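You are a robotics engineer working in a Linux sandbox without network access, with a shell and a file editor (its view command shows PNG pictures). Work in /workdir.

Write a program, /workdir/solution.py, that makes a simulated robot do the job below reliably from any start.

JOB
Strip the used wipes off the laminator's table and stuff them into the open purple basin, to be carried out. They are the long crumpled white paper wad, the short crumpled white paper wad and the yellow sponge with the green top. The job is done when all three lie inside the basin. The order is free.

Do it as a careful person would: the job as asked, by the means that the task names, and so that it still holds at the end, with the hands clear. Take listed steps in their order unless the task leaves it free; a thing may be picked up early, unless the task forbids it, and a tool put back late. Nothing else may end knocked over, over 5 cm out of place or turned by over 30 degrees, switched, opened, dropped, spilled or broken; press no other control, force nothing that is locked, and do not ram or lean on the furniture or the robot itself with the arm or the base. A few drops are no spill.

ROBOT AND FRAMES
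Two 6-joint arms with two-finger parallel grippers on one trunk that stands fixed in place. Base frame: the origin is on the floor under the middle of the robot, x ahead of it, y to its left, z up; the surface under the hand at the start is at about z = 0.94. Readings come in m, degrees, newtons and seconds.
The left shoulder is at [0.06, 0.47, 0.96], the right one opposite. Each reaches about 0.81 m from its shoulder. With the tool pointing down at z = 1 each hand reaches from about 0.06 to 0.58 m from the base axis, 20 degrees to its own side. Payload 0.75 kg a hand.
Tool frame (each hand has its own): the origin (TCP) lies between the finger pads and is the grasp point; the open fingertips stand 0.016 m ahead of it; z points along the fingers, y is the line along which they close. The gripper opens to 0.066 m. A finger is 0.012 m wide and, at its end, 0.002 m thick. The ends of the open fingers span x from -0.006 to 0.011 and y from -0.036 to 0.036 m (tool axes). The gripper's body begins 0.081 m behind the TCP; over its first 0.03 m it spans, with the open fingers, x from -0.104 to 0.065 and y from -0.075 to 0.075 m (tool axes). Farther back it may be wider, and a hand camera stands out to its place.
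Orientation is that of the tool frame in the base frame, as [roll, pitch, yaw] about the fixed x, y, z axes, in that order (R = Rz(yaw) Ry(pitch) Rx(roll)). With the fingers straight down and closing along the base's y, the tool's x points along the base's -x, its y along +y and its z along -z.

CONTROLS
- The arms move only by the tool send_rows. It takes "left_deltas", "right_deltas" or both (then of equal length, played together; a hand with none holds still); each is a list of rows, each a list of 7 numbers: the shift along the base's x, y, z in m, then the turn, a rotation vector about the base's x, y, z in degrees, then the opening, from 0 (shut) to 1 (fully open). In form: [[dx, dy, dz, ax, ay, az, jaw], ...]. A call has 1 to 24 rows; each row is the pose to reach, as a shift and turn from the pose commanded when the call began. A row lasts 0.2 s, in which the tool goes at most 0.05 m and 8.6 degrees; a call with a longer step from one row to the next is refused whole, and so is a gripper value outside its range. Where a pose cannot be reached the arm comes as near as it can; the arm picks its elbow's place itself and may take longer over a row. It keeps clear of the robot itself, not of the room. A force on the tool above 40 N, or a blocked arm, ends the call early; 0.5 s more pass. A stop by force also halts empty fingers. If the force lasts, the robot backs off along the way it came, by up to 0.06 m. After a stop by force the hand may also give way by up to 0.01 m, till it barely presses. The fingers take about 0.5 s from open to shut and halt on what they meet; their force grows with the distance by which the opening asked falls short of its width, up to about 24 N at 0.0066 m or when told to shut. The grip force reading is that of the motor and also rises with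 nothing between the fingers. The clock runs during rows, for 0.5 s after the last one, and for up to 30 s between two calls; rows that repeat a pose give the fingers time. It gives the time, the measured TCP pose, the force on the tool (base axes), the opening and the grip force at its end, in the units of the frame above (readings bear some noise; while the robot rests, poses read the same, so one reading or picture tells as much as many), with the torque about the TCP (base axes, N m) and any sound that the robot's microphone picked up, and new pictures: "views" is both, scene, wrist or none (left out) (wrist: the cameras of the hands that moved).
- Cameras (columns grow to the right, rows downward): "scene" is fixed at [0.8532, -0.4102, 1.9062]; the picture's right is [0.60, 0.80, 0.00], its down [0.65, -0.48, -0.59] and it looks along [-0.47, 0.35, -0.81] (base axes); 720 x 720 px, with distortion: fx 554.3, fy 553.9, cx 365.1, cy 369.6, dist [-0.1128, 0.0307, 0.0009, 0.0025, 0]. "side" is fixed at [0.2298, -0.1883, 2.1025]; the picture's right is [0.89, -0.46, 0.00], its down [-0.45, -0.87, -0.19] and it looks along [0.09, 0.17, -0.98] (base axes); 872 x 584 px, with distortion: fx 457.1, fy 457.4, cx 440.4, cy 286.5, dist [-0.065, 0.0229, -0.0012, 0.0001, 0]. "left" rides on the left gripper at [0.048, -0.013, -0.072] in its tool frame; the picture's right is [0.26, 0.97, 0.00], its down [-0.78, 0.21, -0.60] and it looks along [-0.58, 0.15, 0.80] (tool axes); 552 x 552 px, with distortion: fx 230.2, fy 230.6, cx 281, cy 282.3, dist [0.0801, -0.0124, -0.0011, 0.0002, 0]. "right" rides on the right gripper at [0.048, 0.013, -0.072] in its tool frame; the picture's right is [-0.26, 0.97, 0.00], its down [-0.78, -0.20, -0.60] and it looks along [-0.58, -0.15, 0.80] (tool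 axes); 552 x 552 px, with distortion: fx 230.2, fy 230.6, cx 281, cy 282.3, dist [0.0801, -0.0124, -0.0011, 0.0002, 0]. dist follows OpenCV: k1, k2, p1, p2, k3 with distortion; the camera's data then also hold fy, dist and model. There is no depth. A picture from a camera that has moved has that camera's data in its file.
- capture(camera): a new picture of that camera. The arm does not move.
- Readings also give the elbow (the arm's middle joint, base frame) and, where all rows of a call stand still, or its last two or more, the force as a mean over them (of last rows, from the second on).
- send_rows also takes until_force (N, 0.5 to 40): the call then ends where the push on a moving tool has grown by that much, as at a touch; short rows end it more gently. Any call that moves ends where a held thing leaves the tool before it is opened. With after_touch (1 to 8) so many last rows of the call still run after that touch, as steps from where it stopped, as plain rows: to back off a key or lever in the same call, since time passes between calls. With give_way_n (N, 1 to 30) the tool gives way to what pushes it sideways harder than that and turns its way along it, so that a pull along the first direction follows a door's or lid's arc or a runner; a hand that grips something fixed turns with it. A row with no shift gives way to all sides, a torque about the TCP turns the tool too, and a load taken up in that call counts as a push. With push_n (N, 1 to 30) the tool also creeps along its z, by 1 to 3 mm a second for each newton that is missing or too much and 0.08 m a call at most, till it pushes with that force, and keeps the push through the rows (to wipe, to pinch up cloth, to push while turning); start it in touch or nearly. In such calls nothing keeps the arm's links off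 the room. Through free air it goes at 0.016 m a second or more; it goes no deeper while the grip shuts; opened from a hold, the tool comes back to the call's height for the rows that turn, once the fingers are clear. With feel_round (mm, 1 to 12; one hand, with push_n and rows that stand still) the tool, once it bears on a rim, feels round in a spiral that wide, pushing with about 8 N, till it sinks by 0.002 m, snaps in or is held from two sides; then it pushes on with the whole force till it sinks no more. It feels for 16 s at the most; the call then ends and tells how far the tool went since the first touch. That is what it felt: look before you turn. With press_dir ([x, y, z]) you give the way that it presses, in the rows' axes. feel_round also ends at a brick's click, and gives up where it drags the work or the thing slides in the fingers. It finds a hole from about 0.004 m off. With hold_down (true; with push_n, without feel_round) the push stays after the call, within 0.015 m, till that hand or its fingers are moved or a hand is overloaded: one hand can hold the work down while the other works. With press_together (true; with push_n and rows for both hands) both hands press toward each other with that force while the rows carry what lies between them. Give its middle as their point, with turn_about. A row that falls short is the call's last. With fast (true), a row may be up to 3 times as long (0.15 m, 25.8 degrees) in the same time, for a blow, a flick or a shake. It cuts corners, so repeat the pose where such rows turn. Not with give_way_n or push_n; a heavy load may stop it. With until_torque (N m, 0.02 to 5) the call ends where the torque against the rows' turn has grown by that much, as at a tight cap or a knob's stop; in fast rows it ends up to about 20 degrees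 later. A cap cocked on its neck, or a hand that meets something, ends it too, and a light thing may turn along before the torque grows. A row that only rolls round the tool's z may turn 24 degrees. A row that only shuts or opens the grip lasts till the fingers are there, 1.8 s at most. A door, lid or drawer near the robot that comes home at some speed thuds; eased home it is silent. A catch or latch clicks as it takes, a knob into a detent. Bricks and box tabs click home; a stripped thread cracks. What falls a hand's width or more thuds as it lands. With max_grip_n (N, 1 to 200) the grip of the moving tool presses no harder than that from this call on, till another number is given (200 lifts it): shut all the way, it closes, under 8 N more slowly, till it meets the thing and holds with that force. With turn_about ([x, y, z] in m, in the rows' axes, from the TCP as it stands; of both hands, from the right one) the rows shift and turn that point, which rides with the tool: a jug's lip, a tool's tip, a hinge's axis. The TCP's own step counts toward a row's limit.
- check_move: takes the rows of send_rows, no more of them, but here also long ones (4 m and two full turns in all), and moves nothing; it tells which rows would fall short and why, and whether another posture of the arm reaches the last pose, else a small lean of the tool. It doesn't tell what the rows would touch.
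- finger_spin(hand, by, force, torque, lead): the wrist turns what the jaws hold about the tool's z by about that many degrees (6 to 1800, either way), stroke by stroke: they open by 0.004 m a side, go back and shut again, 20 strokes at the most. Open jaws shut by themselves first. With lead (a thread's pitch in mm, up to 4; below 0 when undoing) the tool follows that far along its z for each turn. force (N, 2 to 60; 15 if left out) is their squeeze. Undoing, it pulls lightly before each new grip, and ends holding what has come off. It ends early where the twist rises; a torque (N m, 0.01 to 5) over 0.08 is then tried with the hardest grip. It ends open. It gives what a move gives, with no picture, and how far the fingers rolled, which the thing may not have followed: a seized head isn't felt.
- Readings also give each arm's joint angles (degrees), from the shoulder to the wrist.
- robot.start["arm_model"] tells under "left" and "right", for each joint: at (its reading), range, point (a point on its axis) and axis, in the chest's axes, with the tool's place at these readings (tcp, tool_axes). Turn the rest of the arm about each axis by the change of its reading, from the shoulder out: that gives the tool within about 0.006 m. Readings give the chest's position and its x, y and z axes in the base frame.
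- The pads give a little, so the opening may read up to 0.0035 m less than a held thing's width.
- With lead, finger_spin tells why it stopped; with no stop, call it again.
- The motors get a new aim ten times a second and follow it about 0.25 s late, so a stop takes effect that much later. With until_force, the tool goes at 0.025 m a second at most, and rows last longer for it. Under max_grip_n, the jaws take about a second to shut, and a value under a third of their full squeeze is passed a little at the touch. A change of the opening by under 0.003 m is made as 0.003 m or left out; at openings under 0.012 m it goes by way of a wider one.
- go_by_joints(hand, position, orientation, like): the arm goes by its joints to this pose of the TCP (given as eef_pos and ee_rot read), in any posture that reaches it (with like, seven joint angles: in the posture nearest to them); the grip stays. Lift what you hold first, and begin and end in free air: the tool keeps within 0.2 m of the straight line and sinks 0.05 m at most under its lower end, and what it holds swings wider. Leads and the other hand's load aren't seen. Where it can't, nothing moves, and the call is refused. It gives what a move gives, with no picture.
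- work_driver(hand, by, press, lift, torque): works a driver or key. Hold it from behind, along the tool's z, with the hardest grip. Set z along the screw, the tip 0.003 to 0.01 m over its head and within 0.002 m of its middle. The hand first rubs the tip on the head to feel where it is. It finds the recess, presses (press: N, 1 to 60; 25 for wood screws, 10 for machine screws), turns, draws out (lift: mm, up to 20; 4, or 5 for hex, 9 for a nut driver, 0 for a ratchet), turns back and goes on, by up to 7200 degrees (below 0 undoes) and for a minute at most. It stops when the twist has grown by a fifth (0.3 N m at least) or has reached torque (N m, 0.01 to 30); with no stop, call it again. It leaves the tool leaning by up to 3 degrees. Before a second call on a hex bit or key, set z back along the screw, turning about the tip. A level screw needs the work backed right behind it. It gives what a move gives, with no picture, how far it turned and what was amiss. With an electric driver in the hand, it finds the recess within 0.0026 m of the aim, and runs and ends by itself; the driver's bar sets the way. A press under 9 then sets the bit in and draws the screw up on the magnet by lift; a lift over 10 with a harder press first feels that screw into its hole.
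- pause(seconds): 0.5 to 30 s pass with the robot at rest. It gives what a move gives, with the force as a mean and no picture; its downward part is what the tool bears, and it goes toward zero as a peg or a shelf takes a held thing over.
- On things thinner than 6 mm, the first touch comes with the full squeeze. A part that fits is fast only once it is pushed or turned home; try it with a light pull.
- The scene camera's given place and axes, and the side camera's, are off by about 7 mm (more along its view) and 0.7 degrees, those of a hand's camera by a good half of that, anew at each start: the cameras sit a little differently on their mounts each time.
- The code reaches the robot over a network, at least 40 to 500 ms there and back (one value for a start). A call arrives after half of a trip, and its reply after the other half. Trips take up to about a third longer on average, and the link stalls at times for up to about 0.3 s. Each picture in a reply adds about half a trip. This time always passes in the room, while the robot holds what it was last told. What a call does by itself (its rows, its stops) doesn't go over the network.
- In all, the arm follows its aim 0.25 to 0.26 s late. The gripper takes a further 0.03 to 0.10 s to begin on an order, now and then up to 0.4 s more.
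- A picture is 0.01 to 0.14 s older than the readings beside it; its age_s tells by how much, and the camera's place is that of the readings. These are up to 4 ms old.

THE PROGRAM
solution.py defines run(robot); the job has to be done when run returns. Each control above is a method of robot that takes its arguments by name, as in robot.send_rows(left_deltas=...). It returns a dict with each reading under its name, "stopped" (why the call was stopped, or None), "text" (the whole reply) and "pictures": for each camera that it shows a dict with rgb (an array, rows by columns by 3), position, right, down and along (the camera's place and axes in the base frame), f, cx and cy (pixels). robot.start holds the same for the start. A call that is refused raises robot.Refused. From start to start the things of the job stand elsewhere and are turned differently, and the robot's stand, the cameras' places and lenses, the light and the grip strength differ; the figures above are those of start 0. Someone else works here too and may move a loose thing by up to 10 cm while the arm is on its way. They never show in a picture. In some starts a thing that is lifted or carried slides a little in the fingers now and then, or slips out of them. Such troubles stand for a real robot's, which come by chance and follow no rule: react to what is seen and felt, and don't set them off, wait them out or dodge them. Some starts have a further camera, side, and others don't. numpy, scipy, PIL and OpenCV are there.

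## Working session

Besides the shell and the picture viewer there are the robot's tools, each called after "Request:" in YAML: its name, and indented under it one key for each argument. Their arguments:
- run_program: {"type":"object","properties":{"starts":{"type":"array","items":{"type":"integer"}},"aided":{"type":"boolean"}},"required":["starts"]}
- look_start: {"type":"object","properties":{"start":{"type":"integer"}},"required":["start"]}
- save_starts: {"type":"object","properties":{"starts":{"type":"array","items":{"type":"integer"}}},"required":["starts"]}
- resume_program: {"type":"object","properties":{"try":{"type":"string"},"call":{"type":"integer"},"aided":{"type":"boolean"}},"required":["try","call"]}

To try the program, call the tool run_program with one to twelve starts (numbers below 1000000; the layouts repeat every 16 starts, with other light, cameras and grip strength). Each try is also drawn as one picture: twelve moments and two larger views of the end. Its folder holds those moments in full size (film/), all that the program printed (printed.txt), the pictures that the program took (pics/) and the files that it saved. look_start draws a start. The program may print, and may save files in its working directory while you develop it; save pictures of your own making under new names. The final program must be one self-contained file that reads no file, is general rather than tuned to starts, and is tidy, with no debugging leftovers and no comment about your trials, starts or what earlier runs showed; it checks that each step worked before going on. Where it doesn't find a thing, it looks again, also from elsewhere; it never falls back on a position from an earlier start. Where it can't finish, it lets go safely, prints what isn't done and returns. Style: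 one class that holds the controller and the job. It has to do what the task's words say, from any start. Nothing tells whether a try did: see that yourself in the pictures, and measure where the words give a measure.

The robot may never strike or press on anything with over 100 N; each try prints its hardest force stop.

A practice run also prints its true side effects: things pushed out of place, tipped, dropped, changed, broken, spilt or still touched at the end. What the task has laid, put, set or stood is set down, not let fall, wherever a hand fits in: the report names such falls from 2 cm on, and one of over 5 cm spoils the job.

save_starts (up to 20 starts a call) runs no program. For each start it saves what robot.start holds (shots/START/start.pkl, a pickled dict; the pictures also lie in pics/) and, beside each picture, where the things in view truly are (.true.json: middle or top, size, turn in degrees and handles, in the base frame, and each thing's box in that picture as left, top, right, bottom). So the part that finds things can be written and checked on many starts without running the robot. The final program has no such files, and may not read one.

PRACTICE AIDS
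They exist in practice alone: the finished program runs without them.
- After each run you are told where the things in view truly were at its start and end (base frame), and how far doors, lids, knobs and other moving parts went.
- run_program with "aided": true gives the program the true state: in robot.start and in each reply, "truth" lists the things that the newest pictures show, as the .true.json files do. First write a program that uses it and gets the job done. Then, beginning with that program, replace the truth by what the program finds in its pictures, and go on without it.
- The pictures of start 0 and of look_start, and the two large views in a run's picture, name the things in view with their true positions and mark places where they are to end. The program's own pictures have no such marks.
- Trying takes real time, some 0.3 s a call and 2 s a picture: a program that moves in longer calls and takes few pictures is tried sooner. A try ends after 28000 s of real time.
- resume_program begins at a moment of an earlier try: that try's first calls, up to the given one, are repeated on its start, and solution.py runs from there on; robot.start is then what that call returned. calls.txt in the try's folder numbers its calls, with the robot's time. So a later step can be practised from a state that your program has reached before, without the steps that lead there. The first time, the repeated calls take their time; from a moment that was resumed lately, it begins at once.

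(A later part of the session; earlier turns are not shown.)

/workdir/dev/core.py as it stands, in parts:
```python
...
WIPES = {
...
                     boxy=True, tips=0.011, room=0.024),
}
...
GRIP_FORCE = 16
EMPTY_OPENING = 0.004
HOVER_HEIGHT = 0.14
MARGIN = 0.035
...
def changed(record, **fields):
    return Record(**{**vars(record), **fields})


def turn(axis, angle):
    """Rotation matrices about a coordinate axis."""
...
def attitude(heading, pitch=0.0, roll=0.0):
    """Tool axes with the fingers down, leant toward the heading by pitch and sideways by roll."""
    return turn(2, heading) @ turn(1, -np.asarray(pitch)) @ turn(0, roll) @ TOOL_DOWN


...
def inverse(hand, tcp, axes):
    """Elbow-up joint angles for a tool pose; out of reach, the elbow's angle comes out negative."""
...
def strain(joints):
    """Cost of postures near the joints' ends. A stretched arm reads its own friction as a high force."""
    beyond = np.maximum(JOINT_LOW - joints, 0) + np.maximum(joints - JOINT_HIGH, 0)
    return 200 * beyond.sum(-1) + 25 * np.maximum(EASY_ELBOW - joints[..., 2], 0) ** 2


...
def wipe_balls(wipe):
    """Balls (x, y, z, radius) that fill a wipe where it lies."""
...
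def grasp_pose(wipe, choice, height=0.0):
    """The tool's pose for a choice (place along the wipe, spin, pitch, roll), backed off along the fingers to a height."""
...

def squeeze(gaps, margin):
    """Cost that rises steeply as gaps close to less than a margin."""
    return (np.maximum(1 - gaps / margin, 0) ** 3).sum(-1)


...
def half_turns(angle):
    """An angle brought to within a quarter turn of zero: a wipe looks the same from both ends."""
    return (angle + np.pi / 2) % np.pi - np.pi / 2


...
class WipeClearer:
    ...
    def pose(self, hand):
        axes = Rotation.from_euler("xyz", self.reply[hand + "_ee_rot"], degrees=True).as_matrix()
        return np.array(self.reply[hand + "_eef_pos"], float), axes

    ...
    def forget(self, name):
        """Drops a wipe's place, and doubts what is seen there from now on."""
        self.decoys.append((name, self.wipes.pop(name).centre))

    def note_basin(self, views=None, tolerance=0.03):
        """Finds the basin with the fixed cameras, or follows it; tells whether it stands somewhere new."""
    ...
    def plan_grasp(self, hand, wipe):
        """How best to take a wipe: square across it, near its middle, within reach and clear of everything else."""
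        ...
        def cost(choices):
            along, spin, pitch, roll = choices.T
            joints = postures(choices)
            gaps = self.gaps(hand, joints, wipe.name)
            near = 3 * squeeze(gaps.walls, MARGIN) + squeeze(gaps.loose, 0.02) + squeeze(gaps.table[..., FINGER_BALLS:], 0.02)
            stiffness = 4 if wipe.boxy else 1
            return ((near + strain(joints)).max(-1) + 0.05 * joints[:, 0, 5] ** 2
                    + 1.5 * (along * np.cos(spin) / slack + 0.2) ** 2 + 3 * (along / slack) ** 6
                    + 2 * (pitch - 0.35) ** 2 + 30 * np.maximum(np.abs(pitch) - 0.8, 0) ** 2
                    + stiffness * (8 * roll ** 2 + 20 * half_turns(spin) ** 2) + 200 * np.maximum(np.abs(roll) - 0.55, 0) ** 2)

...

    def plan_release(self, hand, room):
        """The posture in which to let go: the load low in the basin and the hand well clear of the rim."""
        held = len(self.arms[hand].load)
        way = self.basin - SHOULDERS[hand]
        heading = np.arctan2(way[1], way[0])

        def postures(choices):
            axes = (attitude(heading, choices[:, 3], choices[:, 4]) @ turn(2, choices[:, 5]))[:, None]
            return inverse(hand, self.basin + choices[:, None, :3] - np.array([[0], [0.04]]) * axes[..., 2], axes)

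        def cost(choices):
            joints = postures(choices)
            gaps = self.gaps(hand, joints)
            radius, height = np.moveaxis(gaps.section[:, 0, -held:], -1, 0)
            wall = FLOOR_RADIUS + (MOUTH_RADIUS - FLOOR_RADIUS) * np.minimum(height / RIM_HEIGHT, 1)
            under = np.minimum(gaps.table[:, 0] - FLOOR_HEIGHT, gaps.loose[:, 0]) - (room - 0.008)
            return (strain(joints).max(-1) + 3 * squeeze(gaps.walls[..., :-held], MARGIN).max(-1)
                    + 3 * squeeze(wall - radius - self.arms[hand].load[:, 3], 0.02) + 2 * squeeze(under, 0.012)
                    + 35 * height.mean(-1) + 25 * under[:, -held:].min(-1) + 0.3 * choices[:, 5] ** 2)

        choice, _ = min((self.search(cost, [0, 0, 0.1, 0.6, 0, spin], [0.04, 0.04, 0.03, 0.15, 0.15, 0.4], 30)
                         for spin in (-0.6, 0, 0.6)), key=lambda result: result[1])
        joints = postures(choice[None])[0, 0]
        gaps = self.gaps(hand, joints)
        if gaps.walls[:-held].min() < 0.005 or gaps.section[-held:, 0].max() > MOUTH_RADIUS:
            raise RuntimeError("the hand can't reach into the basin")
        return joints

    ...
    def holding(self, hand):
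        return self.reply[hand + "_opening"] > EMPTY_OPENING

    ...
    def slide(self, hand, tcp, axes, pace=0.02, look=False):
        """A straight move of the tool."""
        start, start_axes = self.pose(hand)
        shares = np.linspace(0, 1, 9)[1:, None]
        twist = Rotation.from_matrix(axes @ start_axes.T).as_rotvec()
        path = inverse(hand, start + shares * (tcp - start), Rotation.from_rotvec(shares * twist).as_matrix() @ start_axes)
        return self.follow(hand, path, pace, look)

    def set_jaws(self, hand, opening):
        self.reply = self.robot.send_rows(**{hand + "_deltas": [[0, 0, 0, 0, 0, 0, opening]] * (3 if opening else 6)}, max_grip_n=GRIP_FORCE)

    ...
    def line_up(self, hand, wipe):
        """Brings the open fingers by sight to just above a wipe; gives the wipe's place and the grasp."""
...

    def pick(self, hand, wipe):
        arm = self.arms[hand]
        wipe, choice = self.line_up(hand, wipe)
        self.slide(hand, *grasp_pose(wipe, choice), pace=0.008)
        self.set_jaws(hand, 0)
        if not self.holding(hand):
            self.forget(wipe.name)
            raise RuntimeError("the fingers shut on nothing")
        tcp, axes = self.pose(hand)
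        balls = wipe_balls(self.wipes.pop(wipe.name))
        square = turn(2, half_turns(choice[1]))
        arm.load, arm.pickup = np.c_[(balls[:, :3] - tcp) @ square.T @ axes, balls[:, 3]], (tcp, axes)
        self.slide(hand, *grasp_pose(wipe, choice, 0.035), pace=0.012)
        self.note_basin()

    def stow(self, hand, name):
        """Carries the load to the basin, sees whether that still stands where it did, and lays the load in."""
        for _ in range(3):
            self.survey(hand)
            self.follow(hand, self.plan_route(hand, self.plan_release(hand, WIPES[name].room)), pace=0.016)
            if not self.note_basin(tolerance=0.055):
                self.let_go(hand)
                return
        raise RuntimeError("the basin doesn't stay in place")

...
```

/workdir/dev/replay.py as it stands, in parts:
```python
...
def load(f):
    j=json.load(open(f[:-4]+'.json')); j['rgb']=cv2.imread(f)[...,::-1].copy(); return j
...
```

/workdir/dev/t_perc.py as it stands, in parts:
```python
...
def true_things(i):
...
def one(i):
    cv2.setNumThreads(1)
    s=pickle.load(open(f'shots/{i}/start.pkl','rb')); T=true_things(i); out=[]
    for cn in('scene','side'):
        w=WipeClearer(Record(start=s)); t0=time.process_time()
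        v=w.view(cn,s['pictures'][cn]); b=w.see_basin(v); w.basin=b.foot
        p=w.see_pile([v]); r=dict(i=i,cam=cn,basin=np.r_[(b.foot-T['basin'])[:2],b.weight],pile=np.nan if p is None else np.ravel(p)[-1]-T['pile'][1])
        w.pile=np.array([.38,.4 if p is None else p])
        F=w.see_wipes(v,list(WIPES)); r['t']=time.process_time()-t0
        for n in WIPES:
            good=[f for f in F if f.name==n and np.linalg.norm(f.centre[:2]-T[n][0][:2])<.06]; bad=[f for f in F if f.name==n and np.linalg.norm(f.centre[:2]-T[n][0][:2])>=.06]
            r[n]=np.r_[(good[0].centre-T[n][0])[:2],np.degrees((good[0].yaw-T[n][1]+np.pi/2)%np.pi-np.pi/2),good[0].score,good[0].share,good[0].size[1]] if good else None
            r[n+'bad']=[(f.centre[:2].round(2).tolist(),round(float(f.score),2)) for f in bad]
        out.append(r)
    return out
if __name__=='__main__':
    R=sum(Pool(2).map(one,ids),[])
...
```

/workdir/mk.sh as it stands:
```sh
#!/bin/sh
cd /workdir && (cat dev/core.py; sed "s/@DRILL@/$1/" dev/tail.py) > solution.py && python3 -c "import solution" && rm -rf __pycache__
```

```bash
cd /workdir && python3 - <<'E'
s=open('dev/core.py').read()
def rep(a,b,n=1):
    global s
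    assert s.count(a)==n,(a,s.count(a)); s=s.replace(a,b)
rep('''def squeeze(gaps, margin):''','''def skew(choice):
    """The angle by which the shutting fingers turn the wipe."""
    closing = attitude(*np.moveaxis(choice, -1, 0)[1:])[..., 1]
    return half_turns(np.arctan2(-closing[..., 0], closing[..., 1]))


def squeeze(gaps, margin):''')
rep('20 * half_turns(spin) ** 2','20 * skew(choices) ** 2')
old=s[s.index('    def pick(self, hand, wipe):'):s.index('    def stow(self, hand, name):')]
new='''    def grip(self, hand, wipe):
        """Shuts the fingers on a wipe; gives its place and the grasp."""
        arm = self.arms[hand]
        wipe, choice = self.line_up(hand, wipe)
        self.slide(hand, *grasp_pose(wipe, choice), pace=0.008)
        self.set_jaws(hand, 0)
        if not self.holding(hand):
            self.forget(wipe.name)
            raise RuntimeError("the fingers shut on nothing")
        tcp, axes = arm.pickup = self.pose(hand)
        balls = wipe_balls(self.wipes.pop(wipe.name))
        arm.load = np.c_[(balls[:, :3] - tcp) @ turn(2, skew(choice)).T @ axes, balls[:, 3]]
        return wipe, choice

    def pick(self, hand, wipe):
        """Lifts a wipe. One that a hand reaches only by leaning far sideways is first drawn nearer and taken anew."""
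        wipe, choice = self.grip(hand, wipe)
        shift = self.plan_draw(hand) if abs(choice[3]) > SAFE_ROLL else None
        if shift is not None:
            tcp, axes = self.pose(hand)
            self.slide(hand, tcp + shift + [0, 0, 0.002], axes, pace=0.01)
            self.arms[hand].load = None
            self.set_jaws(hand, 1)
            self.wipes[wipe.name] = changed(wipe, centre=wipe.centre + shift, yaw=wipe.yaw + skew(choice))
            self.slide(hand, tcp + shift - 0.08 * axes[:, 2], axes)
            wipe, choice = self.grip(hand, self.wipes[wipe.name])
        self.slide(hand, *grasp_pose(wipe, choice, 0.035), pace=0.012)
        self.note_basin()

'''
s=s.replace(old,new)
rep('''    def plan_release(self, hand, room):''','''    def plan_draw(self, hand):
        """The longest free shift of the gripped wipe over the table toward the side that the hand leans from, if any."""
        tcp, axes = self.pose(hand)
        shifts = np.linspace(0, 0.09, 10)[:, None] * -np.sign(axes[2, 1]) * axes[:, 1] * [1, 1, 0]
        joints = inverse(hand, tcp + shifts, axes)
        gaps = self.gaps(hand, joints)
        room = np.minimum(gaps.walls, gaps.loose).min(-1)
        free = (room > min(room[0] - 0.003, 0.015)) & (strain(joints) < strain(joints[0]) + 0.5) & (tcp[0] + shifts[:, 0] > 0.35)
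        steps = int(np.cumprod(free).sum())
        return shifts[steps - 1] if steps > 3 else None

    def plan_release(self, hand, room):''')
rep('''EMPTY_OPENING = 0.004
''','''SAFE_ROLL = np.radians(19)
EMPTY_OPENING = 0.004
''')
open('dev/core.py','w').write(s)
E
cat > dev/t_grasp.py <<'E'
import sys; sys.path.insert(0,'dev'); sys.path.insert(0,'.')
from replay import *
from t_perc import true_things
from multiprocessing import Pool
def one(i):
    s=pickle.load(open(f'shots/{i}/start.pkl','rb')); T=true_things(i); w=WipeClearer(Record(start=s)); w.basin=np.r_[T['basin'][:2],.94]; w.pile=np.array([.38,T['pile'][1]]); out=f'{i:2d}'
    w.wipes={n:Record(name=n,boxy=k.boxy,size=k.sizes[0],centre=T[n][0],yaw=T[n][1]) for n,k in WIPES.items()}
    for n in WIPES:
        h='right' if n=='sponge' else 'left'; wipe=w.wipes[n]
        for k in range(2):
            c,p=w.plan_grasp(h,wipe); q=inverse(h,*grasp_pose(wipe,c)); out+=f' | a{c[0]*1000:3.0f} p{np.degrees(c[2]):3.0f} r{np.degrees(c[3]):3.0f} sk{np.degrees(skew(c)):3.0f} el{np.degrees(q[2]):3.0f}'
            if k or abs(c[3])<SAFE_ROLL: break
            tcp,axes=grasp_pose(wipe,c); w.reply=dict(w.reply); w.reply[h+'_eef_pos']=tcp; w.reply[h+'_ee_rot']=Rotation.from_matrix(axes).as_euler('xyz',degrees=True)
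            B=wipe_balls(w.wipes.pop(n)); w.arms[h].load=np.c_[(B[:,:3]-tcp)@turn(2,skew(c)).T@axes,B[:,3]]; sh=w.plan_draw(h); w.arms[h].load=None; out+=f' DRAW {sh}'
            w.wipes[n]=wipe=changed(wipe,centre=wipe.centre+(0 if sh is None else sh),yaw=wipe.yaw+skew(c))
        del w.wipes[n]
    return out
if __name__=='__main__': print('\n'.join(Pool(2).map(one,range(16))))
E
python3 dev/t_grasp.py; grep -E "grasp|jaws|sight|release" runs/013_start3314/dbg.txt | cut -c1-130 | tail -10
```

```text
 0 | a 16 p 20 r -0 sk -0 el 58 | a -6 p 18 r  0 sk  0 el112 | a  3 p 18 r  0 sk -0 el 92
 1 | a 14 p 19 r  3 sk  0 el 53 | a  6 p 19 r  0 sk  0 el 91 | a  3 p 18 r  0 sk  0 el101
 2 | a 17 p 22 r -0 sk -0 el 50 | a  6 p 19 r  0 sk  0 el 93 | a -3 p 17 r  0 sk -0 el116
 3 | a 11 p 20 r 15 sk  2 el 44 | a -6 p 20 r  0 sk  0 el 99 | a  3 p 20 r -0 sk -0 el120
 4 | a-17 p  8 r 30 sk  2 el 37 DRAW [-0.078 -0.    -0.   ] | a -9 p 10 r 18 sk  2 el 52 | a  6 p 19 r  0 sk  0 el 94 | a  3 p 19 r  0 sk  0 el104
 5 | a 33 p 45 r -3 sk -1 el 40 | a -6 p 18 r -0 sk -0 el 88 | a  3 p 20 r  0 sk  0 el 97
 6 | a 13 p 23 r 15 sk  3 el 48 | a  7 p 21 r -2 sk -1 el 87 | a  3 p 18 r -0 sk -0 el104
 7 | a -9 p 26 r -6 sk -1 el 40 | a  6 p 20 r  0 sk  0 el112 | a  3 p 20 r -0 sk -0 el106
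 8 | a-16 p 20 r -0 sk -0 el 64 | a -6 p 19 r  0 sk  0 el117 | a  3 p 19 r  0 sk  0 el117
 9 | a -8 p 10 r  4 sk  0 el 61 | a -6 p 16 r -1 sk -0 el 85 | a  3 p 18 r -0 sk -0 el110
10 | a 22 p 29 r  0 sk  0 el 42 | a  5 p  9 r  0 sk  0 el 96 | a  3 p 18 r -0 sk -0 el105
11 | a-19 p 25 r  3 sk  1 el 44 | a  6 p 18 r  0 sk -0 el 88 | a  3 p 19 r  0 sk  0 el 94
12 | a-15 p 20 r-12 sk -2 el 58 | a -6 p 18 r  0 sk -0 el 97 | a  3 p 18 r  0 sk -0 el 90
13 | a 14 p 15 r-19 sk -2 el 51 DRAW [-0.027  0.01  -0.   ] | a 15 p 19 r-14 sk -2 el 56 | a  6 p 20 r  0 sk  0 el106 | a  3 p 20 r  0 sk  0 el 95
14 | a 27 p 33 r  4 sk  1 el 40 | a  6 p 19 r -0 sk -0 el102 | a  3 p 19 r -0 sk -0 el 96
15 | a-15 p 20 r-15 sk -2 el 55 | a -6 p 20 r  0 sk  0 el108 | a  3 p 20 r -0 sk -0 el107
[ 53  96.3] jaws 1 0.066 0.1
[ 65 116.7] sight sponge [ 0.304 -0.341  0.958] 88 c0.71 sh1.00 h0.032  in tool [ -9  -4 169]
[ 67 120.4] sight sponge [ 0.303 -0.344  0.957] 87 c0.67 sh1.00 h0.032  in tool [  0   0 106]
[ 69 123.1] sight sponge [ 0.304 -0.349  0.957] 87 c0.50 sh1.00 h0.032  in tool [ 1  1 46]
[ 69 123.1] grasp right -3 [-0. 17. -0.]
[ 71 129.8] jaws 0 0.0175 14.5
[ 76 137.3] release o 0.0175 low 66 mid 69 hand 35 load 53
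[ 80 145.2] jaws 1 0.0657 0.0
[ 82 151.7] jaws 0 0.0 9.2
[ 83 153.4] jaws 1 0.066 0.1
```

```bash
cd /workdir && cat mk.sh && wc -l dev/core.py dev/tail.py && cat dev/core.py
```

```text
#!/bin/sh
cd /workdir && (cat dev/core.py; sed "s/@DRILL@/$1/" dev/tail.py) > solution.py && python3 -c "import solution" && rm -rf __pycache__
  945 dev/core.py
  117 dev/tail.py
 1062 total
"""Strips the used wipes off the laminator's table and lays them into the purple basin.

The fixed cameras give the rough layout. Each hand then measures its own camera and the basin,
lines up on a wipe by sight, carries it on a path planned clear of the basin and of the pile of
sheets, lowers it and looks into the basin to see that it has arrived.
"""
from types import SimpleNamespace as Record

import cv2
import numpy as np
from scipy.optimize import least_squares
from scipy.spatial import ConvexHull
from scipy.spatial.distance import cdist
from scipy.spatial.transform import Rotation
from scipy.stats import iqr

# The room, in metres. A wipe's sizes are (length, width, height) for each way in which it can lie, the usual one first;
# tips is how high over the table the fingertips take it, and room how much it needs below it to come free of them.
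TABLE = 0.94
PILE_TOP = 1.17
FLOOR_RADIUS, MOUTH_RADIUS, RIM_RADIUS = 0.115, 0.160, 0.174
FLOOR_HEIGHT, RIM_HEIGHT = 0.004, 0.126
WIPES = {
    "long wad": Record(colour="white", sizes=[(0.223, 0.054, 0.044)], boxy=False, tips=0.003, room=0.012),
    "short wad": Record(colour="white", sizes=[(0.122, 0.060, 0.042)], boxy=False, tips=0.005, room=0.012),
    "sponge": Record(colour="green", sizes=[(0.093, 0.0635, 0.032), (0.093, 0.032, 0.0635), (0.0635, 0.032, 0.093)],
                     boxy=True, tips=0.011, room=0.024),
}

# The arms. Joints: waist, shoulder, elbow, forearm roll, wrist pitch, wrist roll.
SHOULDERS = {"left": np.array([0.06, 0.47, 0.96]), "right": np.array([0.06, -0.47, 0.96])}
UPPER_ARM, FOREARM, WRIST_TO_TCP = 0.3059, 0.300, 0.200
JOINT_LOW = np.radians([-100, -150, 27, -110, 20, -160])
JOINT_HIGH = np.radians([100, -14, 155, 110, 120, 160])
EASY_ELBOW = np.radians(42)
# How far the command has to lead each joint against friction, going down and going up in angle.
LEAD_DOWN = np.radians([-0.2, -1.8, -1.0, -0.2, -0.1, -0.25])
LEAD_UP = np.radians([0.2, 0.4, -0.1, 0.2, 0.5, 0.25])
CHAIN_TO_TOOL = np.array([[0.0, 0.0, 1.0], [0.0, 1.0, 0.0], [-1.0, 0.0, 0.0]])
TOOL_DOWN = np.diag([-1.0, 1.0, -1.0])
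GRIP_FORCE = 16
SAFE_ROLL = np.radians(19)
EMPTY_OPENING = 0.004
HOVER_HEIGHT = 0.14
MARGIN = 0.035

# The open hand as balls (x, y, z, radius) in the tool frame, the fingers first; then balls
# (distance from the wrist, radius) along the forearm.
FINGER_BALLS = 6
HAND_BALLS = np.array(
    [[x, side * y, z, r] for x, y, z, r in
     [(0.005, 0.035, 0.011, 0.005), (0.004, 0.039, -0.005, 0.011), (0.002, 0.046, -0.026, 0.017),
      (0.0, 0.052, -0.050, 0.024), (0.0, 0.048, -0.078, 0.030), (0.0, 0.036, -0.105, 0.030)]
     for side in (-1, 1)]
    + [[0.0, 0.0, -0.09, 0.034], [0.0, 0.0, -0.125, 0.033], [0.0, 0.0, -0.16, 0.032], [0.0, 0.0, -0.2, 0.033],
       [-0.083, 0.0, -0.107, 0.032], [0.053, 0.011, -0.081, 0.014], [0.053, -0.011, -0.081, 0.014]])
FOREARM_BALLS = np.array([[0.05, 0.034], [0.10, 0.042], [0.15, 0.034], [0.21, 0.030], [0.28, 0.038]])
# The end of the open finger on the tool's +y side.
FINGER_END = np.array([[x, y, z] for xs, ys, z in [((-0.0003, 0.0100), (0.0332, 0.0347), 0.016),
                                                   ((-0.0058, 0.0153), (0.0332, 0.0563), -0.020)]
                       for x in xs for y in ys])


def changed(record, **fields):
    return Record(**{**vars(record), **fields})


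def turn(axis, angle):
    """Rotation matrices about a coordinate axis."""
    angle = np.asarray(angle, float)
    a, b = (axis + 1) % 3, (axis + 2) % 3
    matrix = np.zeros(angle.shape + (3, 3))
    matrix[..., axis, axis] = 1
    matrix[..., a, a] = matrix[..., b, b] = np.cos(angle)
    matrix[..., b, a] = np.sin(angle)
    matrix[..., a, b] = -matrix[..., b, a]
    return matrix


def attitude(heading, pitch=0.0, roll=0.0):
    """Tool axes with the fingers down, leant toward the heading by pitch and sideways by roll."""
    return turn(2, heading) @ turn(1, -np.asarray(pitch)) @ turn(0, roll) @ TOOL_DOWN


def forward(hand, joints):
    """TCP, tool axes and elbow for joint angles."""
    q = np.moveaxis(joints, -1, 0)
    frame = turn(2, q[0]) @ turn(1, q[1])
    elbow = SHOULDERS[hand] + UPPER_ARM * frame[..., 0]
    frame = frame @ turn(1, q[2])
    wrist = elbow + FOREARM * frame[..., 0]
    axes = frame @ turn(0, q[3]) @ turn(1, q[4]) @ turn(0, q[5]) @ CHAIN_TO_TOOL
    return wrist + WRIST_TO_TCP * axes[..., 2], axes, elbow


def inverse(hand, tcp, axes):
    """Elbow-up joint angles for a tool pose; out of reach, the elbow's angle comes out negative."""
    x, y, z = np.moveaxis(tcp - WRIST_TO_TCP * axes[..., 2] - SHOULDERS[hand], -1, 0)
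    cosine = (x * x + y * y + z * z - UPPER_ARM ** 2 - FOREARM ** 2) / (2 * UPPER_ARM * FOREARM)
    elbow = np.arccos(np.clip(cosine, -1, 1))
    waist = np.arctan2(y, x)
    shoulder = -np.arctan2(z, np.hypot(x, y)) - np.arctan2(FOREARM * np.sin(elbow), UPPER_ARM + FOREARM * np.cos(elbow))
    m = np.swapaxes(turn(2, waist) @ turn(1, shoulder + elbow), -1, -2) @ axes @ CHAIN_TO_TOOL.T
    return np.stack([waist, shoulder, elbow - np.maximum(cosine - 1, 0), np.arctan2(m[..., 1, 0], -m[..., 2, 0]),
                     np.arccos(np.clip(m[..., 0, 0], -1, 1)), np.arctan2(m[..., 0, 1], m[..., 0, 2])], -1)


def strain(joints):
    """Cost of postures near the joints' ends. A stretched arm reads its own friction as a high force."""
    beyond = np.maximum(JOINT_LOW - joints, 0) + np.maximum(joints - JOINT_HIGH, 0)
    return 200 * beyond.sum(-1) + 25 * np.maximum(EASY_ELBOW - joints[..., 2], 0) ** 2


def body(hand, joints, load=None):
    """Centres and radii of the balls that cover the hand, the forearm and, last, what the hand holds."""
    tcp, axes, elbow = forward(hand, joints)
    wrist = tcp - WRIST_TO_TCP * axes[..., 2]
    load = np.zeros((0, 4)) if load is None else load
    in_hand, in_load = (tcp[..., None, :] + b[:, :3] @ np.swapaxes(axes, -1, -2) for b in (HAND_BALLS, load))
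    in_arm = wrist[..., None, :] + (elbow - wrist)[..., None, :] * FOREARM_BALLS[:, :1] / FOREARM
    return np.concatenate([in_hand, in_arm, in_load], -2), np.r_[HAND_BALLS[:, 3], FOREARM_BALLS[:, 1], load[:, 3]]


def wipe_balls(wipe):
    """Balls (x, y, z, radius) that fill a wipe where it lies."""
    length, width, height = wipe.size
    radius = min(width, height) / 2
    along = np.linspace(-1, 1, int(length / 0.028) + 1) * (length / 2 - 0.7 * radius)
    spots = np.array([[a, side * (width / 2 - radius), side * max(height - width, 0) / 2]
                      for a in along for side in ((-1, 1) if wipe.boxy else (0,))])
    return np.c_[wipe.centre + spots @ turn(2, wipe.yaw).T, np.full(len(spots), radius)]


def wipe_hull(size, boxy):
    """Points on a wipe's surface about its middle: a box with round corners, or a plump spindle."""
    half = np.array(size) / 2
    angles = np.linspace(0, 2 * np.pi, 16, endpoint=False) + np.pi / 16
    ring = np.c_[np.cos(angles), np.sin(angles)]
    if boxy:
        outline = np.sign(ring) * (half[:2] - 0.007) + 0.007 * ring
        return np.array([[x, y, z] for x, y in outline for z in (-half[2], half[2])])
    along = np.sin(np.linspace(-np.pi / 2, np.pi / 2, 13))
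    return np.array([[a, *(point * (1 - abs(a) ** 2.4) ** 0.5)] for a in along for point in ring]) * half


def grasp_depth(wipe):
    """How far the fingertips go down past a wipe's top."""
    return min(wipe.size[2] - WIPES[wipe.name].tips, 0.042)


def grasp_pose(wipe, choice, height=0.0):
    """The tool's pose for a choice (place along the wipe, spin, pitch, roll), backed off along the fingers to a height."""
    along, spin, pitch, roll = np.moveaxis(choice, -1, 0)
    axes = attitude(wipe.yaw + spin, pitch, roll)
    fingers = axes[..., 2]
    tips = np.r_[FINGER_END[:4], FINGER_END[:4] * [1, -1, 1]]
    depth = grasp_depth(wipe) + 0.016 * np.abs(np.sin(roll))
    rise = wipe.size[2] / 2 - depth - (axes[..., 2, :] @ tips.T).min(-1) + height
    middle = wipe.centre + along[..., None] * turn(2, wipe.yaw)[:, 0]
    return middle + fingers * (rise / np.minimum(fingers[..., 2], -0.2))[..., None], axes


def skew(choice):
    """The angle by which the shutting fingers turn the wipe."""
    closing = attitude(*np.moveaxis(choice, -1, 0)[1:])[..., 1]
    return half_turns(np.arctan2(-closing[..., 0], closing[..., 1]))


def squeeze(gaps, margin):
    """Cost that rises steeply as gaps close to less than a margin."""
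    return (np.maximum(1 - gaps / margin, 0) ** 3).sum(-1)


def segment_distance(points, start, end):
    way = np.subtract(end, start)
    share = np.clip((points - start) @ way / (way @ way), 0, 1)
    return np.linalg.norm(points - start - share[..., None] * way, axis=-1)


def half_turns(angle):
    """An angle brought to within a quarter turn of zero: a wipe looks the same from both ends."""
    return (angle + np.pi / 2) % np.pi - np.pi / 2


def project(view, points):
    """Pixels of base-frame points; points behind the lens land far outside the picture."""
    local = (points - view.lens) @ view.axes
    x, y = np.moveaxis(local[..., :2] / np.maximum(local[..., 2:], 1e-3), -1, 0)
    k1, k2, p1, p2, k3 = view.dist
    r2 = np.minimum(x * x + y * y, 3.0)
    gain = 1 + r2 * (k1 + r2 * (k2 + r2 * k3))
    bent = np.stack([x * gain, y * gain], -1)
    bent += (r2 < 3.0)[..., None] * np.stack([2 * p1 * x * y + p2 * (r2 + 2 * x * x),
                                              2 * p2 * x * y + p1 * (r2 + 2 * y * y)], -1)
    return np.where(local[..., 2:] > 0, bent * view.matrix.diagonal()[:2] + view.matrix[:2, 2], -1e4)


def rays(view, pixels):
    """Base-frame directions through pixels."""
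    flat = cv2.undistortPoints(np.asarray(pixels, float).reshape(-1, 1, 2), view.matrix, view.dist)[:, 0]
    return np.c_[flat, np.ones(len(flat))] @ view.axes.T


def sample(view, image, points, hidden):
    """An image's values at base-frame points, NaN where they can't be seen."""
    u, v = np.moveaxis(np.rint(project(view, points)).astype(int), -1, 0)
    rows, columns = np.clip(v, 0, image.shape[0] - 1), np.clip(u, 0, image.shape[1] - 1)
    return np.where((rows == v) & (columns == u) & ~hidden[rows, columns], image[rows, columns], np.nan)


def silhouette(view, points):
    """The pixels that the convex hull of base-frame points covers."""
    mask = np.zeros(view.hidden.shape, np.uint8)
    cv2.fillConvexPoly(mask, cv2.convexHull(np.clip(project(view, points), -2e4, 2e4).astype(np.int32)), 1)
    return mask > 0


def disc(radius):
    return cv2.getStructuringElement(cv2.MORPH_ELLIPSE, (2 * int(radius) + 1,) * 2)


def grow(mask, radius):
    return cv2.dilate(mask.astype(np.uint8), disc(radius)) > 0


def edge_pixels(mask, hidden):
    """Points on a mask's outer edge, without those at hidden parts or at the picture's border."""
    doubled = cv2.resize(mask.astype(np.uint8), None, fx=2, fy=2, interpolation=cv2.INTER_NEAREST)
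    contours = cv2.findContours(doubled, cv2.RETR_EXTERNAL, cv2.CHAIN_APPROX_NONE)[0]
    points = np.concatenate([np.zeros((0, 2), int)] + [contour[::4, 0] for contour in contours])
    blocked = hidden.copy()
    blocked[[0, -1]] = blocked[:, [0, -1]] = True
    return points[~grow(blocked, 3)[points[:, 1] // 2, points[:, 0] // 2]] / 2 - 0.25


def outline_error(directions, points):
    """How far rays from the origin pass outside the convex hull of points, in metres."""
    middle = points.mean(0)
    distance = np.linalg.norm(middle)
    across = np.linalg.svd(middle[None])[2][1:].T * distance
    sides = ConvexHull(points @ across / (points @ middle)[:, None]).equations
    flat = directions @ across / np.maximum(directions @ middle, 1e-6)[:, None]
    return (flat @ sides[:, :2].T + sides[:, 2]).max(1) * distance


def fit(errors, spread, noise):
    """Robust fit of offsets expected within about the spread; gives them and the share of errors that fit."""
    spread = np.asarray(spread, float)
    found = np.zeros(len(spread))
    for scale in (4 * noise, noise):
        def residuals(units):
            error = errors(units * spread) / scale
            return np.r_[np.sign(error) * np.sqrt(np.log1p(error ** 2) * 60 / len(error)), units]
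        found = least_squares(residuals, found, max_nfev=25, ftol=1e-4).x
    return found * spread, np.mean(np.abs(errors(found * spread)) < 2.5 * noise)


def grid(xs, ys, z):
    return np.stack(np.broadcast_arrays(xs[:, None], ys[None, :], z), -1)


def contrast_map(plan, size, yaw, cell):
    """For each cell of a plan view: how well a wipe that lay there at this yaw would stand out all round."""
    half = np.array(size[:2]) / 2
    inner = [np.array([[a + da, b] for da in (-0.13, 0.13) for b in (-0.3, 0.3)]) * half for a in (-0.55, 0, 0.55)]
    outer = [np.c_[np.cos(angles), np.sin(angles)] * (half + 0.028)
             for angles in np.radians(np.arange(0, 360, 45)[:, None] + [-14, 0, 14])]
    margin = int((half[0] + 0.03) / cell) + 1
    padded = np.pad(plan, margin, constant_values=np.nan)

    def level(points):
        steps = np.rint(points @ turn(2, yaw)[:2, :2].T / cell).astype(int) + margin
        return np.mean([padded[i:i + plan.shape[0], j:j + plan.shape[1]] for i, j in steps], 0)

    inside, around = np.array([level(p) for p in inner]), np.array([level(p) for p in outer])
    seen = (np.isfinite(inside).sum(0) >= 2) & (np.isfinite(around).sum(0) >= 5)
    wipe = np.where(seen, np.fmin.reduce(inside), 0)
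    around = np.sort(np.nan_to_num(around, nan=-9), 0)
    ground = (2 * around[-3] + around[-1]) / 3
    return np.where(seen, (wipe - ground) * (0.4 + 0.2 * np.isfinite(inside).sum(0)), 0), (wipe + around[-4]) / 2


class WipeClearer:
    def __init__(self, robot):
        self.robot = robot
        self.reply = robot.start
        self.random = np.random.default_rng(0)
        self.arms = {hand: Record(home=self.joints(hand), goal=self.joints(hand), lead=np.zeros(6), load=None, pickup=None, lens_shift=None)
                     for hand in SHOULDERS}
        self.fixed = [name for name in robot.start["pictures"] if name not in SHOULDERS]
        self.hand = None
        self.basin = None
        self.pile = None
        self.filling = np.zeros((0, 4))
        self.filled = {"white": 0.0, "green": 0.0}
        self.wipes = {}
        self.decoys = []
        self.stowed = set()

    # Readings and pictures

    def pose(self, hand):
        axes = Rotation.from_euler("xyz", self.reply[hand + "_ee_rot"], degrees=True).as_matrix()
        return np.array(self.reply[hand + "_eef_pos"], float), axes

    def joints(self, hand):
        return inverse(hand, *self.pose(hand))

    def capture(self, name):
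        return self.view(name, self.robot.capture(camera=name)["pictures"][name])

    def view(self, name, picture):
        """A picture with its camera, its colour measures and the parts of it that the robot hides."""
< truncated lines 320-658 >
...  joints = postures(choice[None])[0, 0]
        gaps = self.gaps(hand, joints)
        if gaps.walls[:-held].min() < 0.005 or gaps.section[-held:, 0].max() > MOUTH_RADIUS:
            raise RuntimeError("the hand can't reach into the basin")
        return joints

    def plan_route(self, hand, goal):
        """A smooth curve of postures from where the arm is to a goal, above the basin's rim as far as can be."""
        ends = np.array([self.joints(hand), goal])

        def curve(choices, count):
            t = np.linspace(0, 1, count)[:, None]
            return (ends[0] + t * (ends[1] - ends[0])
                    + 3 * t * (1 - t) * ((1 - t) * choices[:, None, :6] + t * choices[:, None, 6:]))

        def cost(choices):
            joints = curve(choices, 22)
            gaps = self.gaps(hand, joints)
            near = 3 * squeeze(gaps.walls, MARGIN) + squeeze(gaps.loose, 0.012) + squeeze(gaps.table, 0.02)
            low = 6 * np.maximum(RIM_HEIGHT + 0.02 - gaps.table.min(-1), 0)
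            return (near + low + strain(joints)).sum(-1) / 4 + 2 * np.square(choices).sum(-1)

        needed = min(self.gaps(hand, ends).walls.min() - 0.004, 0.008)
        for lift in (0.1, 0.3, 0.5):
            choice, _ = self.search(cost, np.tile([0, -lift, 0, 0, 0, 0], 2), np.tile([0.1, 0.12, 0.12, 0.1, 0.12, 0.12], 2), 22, 84)
            joints = curve(choice[None], 60)[0]
            if self.gaps(hand, joints).walls.min() > needed and joints[:, 2].min() > JOINT_LOW[2] - 0.08:
                return joints
        raise RuntimeError("there is no clear way for the arm")

    def lookout(self, hand, target, pitch):
        """A posture from which the hand's camera overlooks a place, with hand and load above the rim."""
        way = target[:2] - SHOULDERS[hand][:2]
        axes = attitude(np.arctan2(way[1], way[0]), pitch)
        load = self.arms[hand].load
        hang = 0 if load is None else (load[:, 3] - load[:, :3] @ axes[2]).max()
        height = TABLE + RIM_HEIGHT + max(0.095, hang + 0.05)
        distance = np.linalg.norm(way)
        for reach in np.arange(max(distance - 0.145, 0.25), 0.2, -0.01):
            joints = inverse(hand, np.r_[SHOULDERS[hand][:2] + way * reach / distance, height], axes)
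            if joints[2] > EASY_ELBOW and self.gaps(hand, joints).walls.min() > 0.025:
                break
        return joints

    # Moving

    def holding(self, hand):
        return self.reply[hand + "_opening"] > EMPTY_OPENING

    def follow(self, hand, path, pace=0.028, look=False):
        """Drives an arm through postures, leading its joints against their friction. With look, gives the hand's view."""
        arm = self.arms[hand]
        path = np.r_[[self.joints(hand)], path]
        tcp, axes, _ = forward(hand, path)
        turns = Rotation.from_matrix(axes[1:] @ np.swapaxes(axes[:-1], 1, 2)).magnitude()
        steps = np.maximum(np.linalg.norm(np.diff(tcp, axis=0), axis=1) / pace, turns / np.radians(5))
        progress = np.r_[0, np.cumsum(steps + 1e-6)]
        strides = np.r_[0.5, np.ones(int(progress[-1])), 0.55, 0.25, 0.1, 0]
        path = np.array([np.interp(np.cumsum(strides) / strides.sum() * progress[-1], progress, angles) for angles in path.T]).T
        stops = 0
        while len(path):
            part, before = path[:24], self.joints(hand)
            lead = wanted = arm.lead + 0.4 * (arm.goal - before)
            origin, origin_axes, _ = forward(hand, before + lead)
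            rows = []
            for joints in part:
                change = 6 * (joints - before)
                wanted = np.clip(wanted + change, np.minimum(LEAD_DOWN, wanted + np.abs(change)), np.maximum(LEAD_UP, wanted - np.abs(change)))
                lead = lead + np.clip(wanted - lead, -0.012, 0.012)
                arm.goal, arm.lead, before = joints, lead, joints
                tcp, axes, _ = forward(hand, joints + lead)
                twist = Rotation.from_matrix(axes @ origin_axes.T).as_rotvec(degrees=True)
                rows.append(np.r_[tcp - origin, twist, arm.load is None].tolist())
            self.reply = self.robot.send_rows(**{hand + "_deltas": rows})
            stopped = self.reply["stopped"]
            if stopped:
                self.reply = self.robot.pause(seconds=1.0)
                arm.goal, arm.lead, stops = self.joints(hand), np.zeros(6), stops + 1
            if arm.load is not None and not self.holding(hand):
                arm.load = None
                raise RuntimeError("it slipped out of the fingers")
            if not stopped:
                path = path[24:]
            elif stops < 4 and self.joints(hand)[2] < EASY_ELBOW:
                here = self.joints(hand)
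                path = path[np.linalg.norm(part - here, axis=1).argmin():]
                path = np.r_[[(here + path[0]) / 2], path]
            else:
                raise RuntimeError(stopped)
        return self.capture(hand) if look else None

    def slide(self, hand, tcp, axes, pace=0.02, look=False):
        """A straight move of the tool."""
        start, start_axes = self.pose(hand)
        shares = np.linspace(0, 1, 9)[1:, None]
        twist = Rotation.from_matrix(axes @ start_axes.T).as_rotvec()
        path = inverse(hand, start + shares * (tcp - start), Rotation.from_rotvec(shares * twist).as_matrix() @ start_axes)
        return self.follow(hand, path, pace, look)

    def set_jaws(self, hand, opening):
        self.reply = self.robot.send_rows(**{hand + "_deltas": [[0, 0, 0, 0, 0, 0, opening]] * (3 if opening else 6)}, max_grip_n=GRIP_FORCE)

    def let_go(self, hand):
        """Opens the fingers and draws them back. A wipe can cling between them, so they shut once more to feel for it."""
        self.arms[hand].load = None
        tcp, axes = self.pose(hand)
        self.set_jaws(hand, 1)
        for back in (0.03, 0.03, 0.045, 0.045, 0.06) if tcp[2] < TABLE + RIM_HEIGHT else ():
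            self.slide(hand, tcp - back * axes[:, 2], axes)
            self.set_jaws(hand, 0)
            clings = self.holding(hand)
            self.set_jaws(hand, 1)
            if not clings:
                return

    def park(self):
        if self.hand is not None:
            self.follow(self.hand, self.plan_route(self.hand, self.arms[self.hand].home))
            self.hand = None

    # The job

    def survey(self, hand):
        """Looks into the basin with a hand's camera. From then on places are measured as that arm reaches them."""
        arm = self.arms[hand]
        if self.hand != hand:
            self.park()
            self.hand = hand
        for _ in range(3):
            view = self.follow(hand, self.plan_route(hand, self.lookout(hand, self.basin, 0.52)), look=True)
            if arm.lens_shift is None:
                arm.lens_shift = self.measure_lens(view)
                view = self.capture(hand)
            seen = self.see_basin(view)
            if seen is None:
                self.look_round()
                continue
            moved, self.basin = np.linalg.norm(seen.foot - self.basin), seen.foot
            if moved < 0.04:
                view.axes = Rotation.from_rotvec([*seen.lean, 0]).as_matrix() @ view.axes
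                view.lens = view.tcp + Rotation.from_rotvec([*seen.lean, 0]).apply(view.lens - view.tcp)
                return view
        raise RuntimeError("the hand's camera doesn't show the basin")

    def locate(self, name):
        """Where a wipe lies. If the fixed cameras don't show it, the arms move aside and the hands' cameras search."""
        self.look_round()
        places = [np.array([x, side * y]) for side in (1, -1) for x, y in ((0.4, 0.25), (0.7, 0.3), (0.6, 0.0), (0.3, 0.0))]
        for place in sorted(places + [np.array([0.45, -0.6])], key=lambda place: (place[1] < 0) == (self.hand != "right")):
            if name in self.wipes and self.wipes[name].trust > (0.25 if WIPES[name].boxy else 0.4):
                break
            hand = "left" if place[1] >= 0 else "right"
            if hand != self.hand:
                self.see_filling(self.survey(hand))
            self.look_round(self.follow(hand, self.plan_route(hand, self.lookout(hand, place, 0.0)), look=True))
        if name not in self.wipes:
            raise RuntimeError("it is nowhere in sight")
        return self.wipes[name]

    def sight(self, view, wipe, close):
        """The wipe as the hand's camera shows it now, near where it was."""
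        found = self.see_wipes(view, [wipe.name], wipe.centre)[:1]
        followed = self.trace(view, wipe, self.covered(view)) if close else None
        if followed is not None and followed.share > (found[0].share + 0.08 if found else 0.7):
            found = [followed]
        if not found:
            self.forget(wipe.name)
            raise RuntimeError("it isn't under the hand")
        seen = found[0]
        seen.yaw, seen.trust = wipe.yaw + half_turns(seen.yaw - wipe.yaw), seen.score
        lengthwise = turn(2, seen.yaw)[:, 0]
        shift = (seen.centre - wipe.centre) @ lengthwise
        if not wipe.boxy and abs(shift) < 0.045:  # One picture says little about where a wad's ragged ends are.
            seen.centre = seen.centre - shift / 2 * lengthwise
        self.wipes[wipe.name] = seen
        return seen

    def line_up(self, hand, wipe):
        """Brings the open fingers by sight to just above a wipe; gives the wipe's place and the grasp."""
        for _ in range(4):
            planned = wipe
            choice, price = self.plan_grasp(hand, wipe)
            if not np.isfinite(price):
                raise RuntimeError("the hand can't get at it")
            view = self.follow(hand, self.plan_route(hand, inverse(hand, *grasp_pose(wipe, choice, HOVER_HEIGHT))), look=True)
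            if self.note_basin():
                continue
            last = grasp_depth(wipe) + 0.012 + 0.04 * abs(np.sin(choice[3]))
            for height in (0.085, last, last, last, None):
                wipe = self.sight(view, wipe, wipe is not planned)
                if np.linalg.norm(wipe.centre - planned.centre) > 0.03 or abs(wipe.yaw - planned.yaw) > 0.25 or wipe.size != planned.size:
                    break
                tcp, axes = self.pose(hand)
                aim, aim_axes = grasp_pose(wipe, choice, last)
                miss = np.abs((aim - tcp) @ axes)
                askew = abs(aim_axes[:, 0] @ axes[:, 1])
                if height is None or (miss < [0.008, 0.002 if wipe.boxy else 0.003, 0.012]).all() and askew < 0.06:
                    return wipe, choice
                view = self.slide(hand, *grasp_pose(wipe, choice, height), look=True)
        self.forget(wipe.name)
        raise RuntimeError("it doesn't stay in place")

    def grip(self, hand, wipe):
        """Shuts the fingers on a wipe; gives its place and the grasp."""
        arm = self.arms[hand]
        wipe, choice = self.line_up(hand, wipe)
        self.slide(hand, *grasp_pose(wipe, choice), pace=0.008)
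        self.set_jaws(hand, 0)
        if not self.holding(hand):
            self.forget(wipe.name)
            raise RuntimeError("the fingers shut on nothing")
        tcp, axes = arm.pickup = self.pose(hand)
        balls = wipe_balls(self.wipes.pop(wipe.name))
        arm.load = np.c_[(balls[:, :3] - tcp) @ turn(2, skew(choice)).T @ axes, balls[:, 3]]
        return wipe, choice

    def pick(self, hand, wipe):
        """Lifts a wipe. One that a hand reaches only by leaning far sideways is first drawn nearer and taken anew."""
        wipe, choice = self.grip(hand, wipe)
        shift = self.plan_draw(hand) if abs(choice[3]) > SAFE_ROLL else None
        if shift is not None:
            tcp, axes = self.pose(hand)
            self.slide(hand, tcp + shift + [0, 0, 0.002], axes, pace=0.01)
            self.arms[hand].load = None
            self.set_jaws(hand, 1)
            self.wipes[wipe.name] = changed(wipe, centre=wipe.centre + shift, yaw=wipe.yaw + skew(choice))
            self.slide(hand, tcp + shift - 0.08 * axes[:, 2], axes)
            wipe, choice = self.grip(hand, self.wipes[wipe.name])
        self.slide(hand, *grasp_pose(wipe, choice, 0.035), pace=0.012)
        self.note_basin()

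    def stow(self, hand, name):
        """Carries the load to the basin, sees whether that still stands where it did, and lays the load in."""
        for _ in range(3):
            self.survey(hand)
            self.follow(hand, self.plan_route(hand, self.plan_release(hand, WIPES[name].room)), pace=0.016)
            if not self.note_basin(tolerance=0.055):
                self.let_go(hand)
                return
        raise RuntimeError("the basin doesn't stay in place")

    def transfer(self, hand, wipe):
        self.pick(hand, wipe)
        self.stow(hand, wipe.name)

    def put_back(self, hand):
        """Sets what a hand holds down where it was picked up."""
        tcp, axes = self.arms[hand].pickup
        self.follow(hand, self.plan_route(hand, inverse(hand, tcp - 0.1 * axes[:, 2], axes)))
        self.slide(hand, tcp + [0, 0, 0.005], axes, pace=0.012)

    def clear(self, name):
        """Takes one wipe into the basin and looks whether it has arrived, also when it was lost on the way."""
        wipe = self.locate(name)
        hand = min(SHOULDERS, key=lambda side: self.plan_grasp(side, wipe)[1])
        if hand != self.hand:
            self.see_filling(self.survey(hand))
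        kind = WIPES[name]
        before = self.filled[kind.colour]
        released = self.attempt(f"Moving the {name}", self.transfer, hand, wipe)
        if not released:
            for _ in range(2):
                if self.arms[hand].load is None or self.attempt(f"Putting the {name} back", self.put_back, hand):
                    break
            self.let_go(hand)
        self.see_filling(self.survey(hand))
        gain = (self.filled[kind.colour] - before) / np.prod(kind.sizes[0][:2])
        if (0.1 if released else 0.22) < gain < 2.5:
            self.stowed.add(name)
            self.wipes.pop(name, None)

    def attempt(self, what, step, *arguments):
        """Runs a step and tells whether it went through."""
        try:
            step(*arguments)
        except (RuntimeError, self.robot.Refused) as trouble:
            print(f"{what} broke off: {trouble}")
            return False
        return True

    def work(self):
        tries = dict.fromkeys(WIPES, 0)
        while todo := [name for name in WIPES if name not in self.stowed and tries[name] < 6]:
            name = min(todo, key=lambda name: tries[name] // 2)
            tries[name] += 1
            self.attempt(f"Clearing the {name}", self.clear, name)
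        for _ in range(2):
            self.attempt("Parking the arm", self.park)
        left = [name for name in WIPES if name not in self.stowed]
        print("Not done, not seen in the basin: " + ", ".join(left) if left else "All three wipes lie in the basin.")


def run(robot):
    WipeClearer(robot).work()
```

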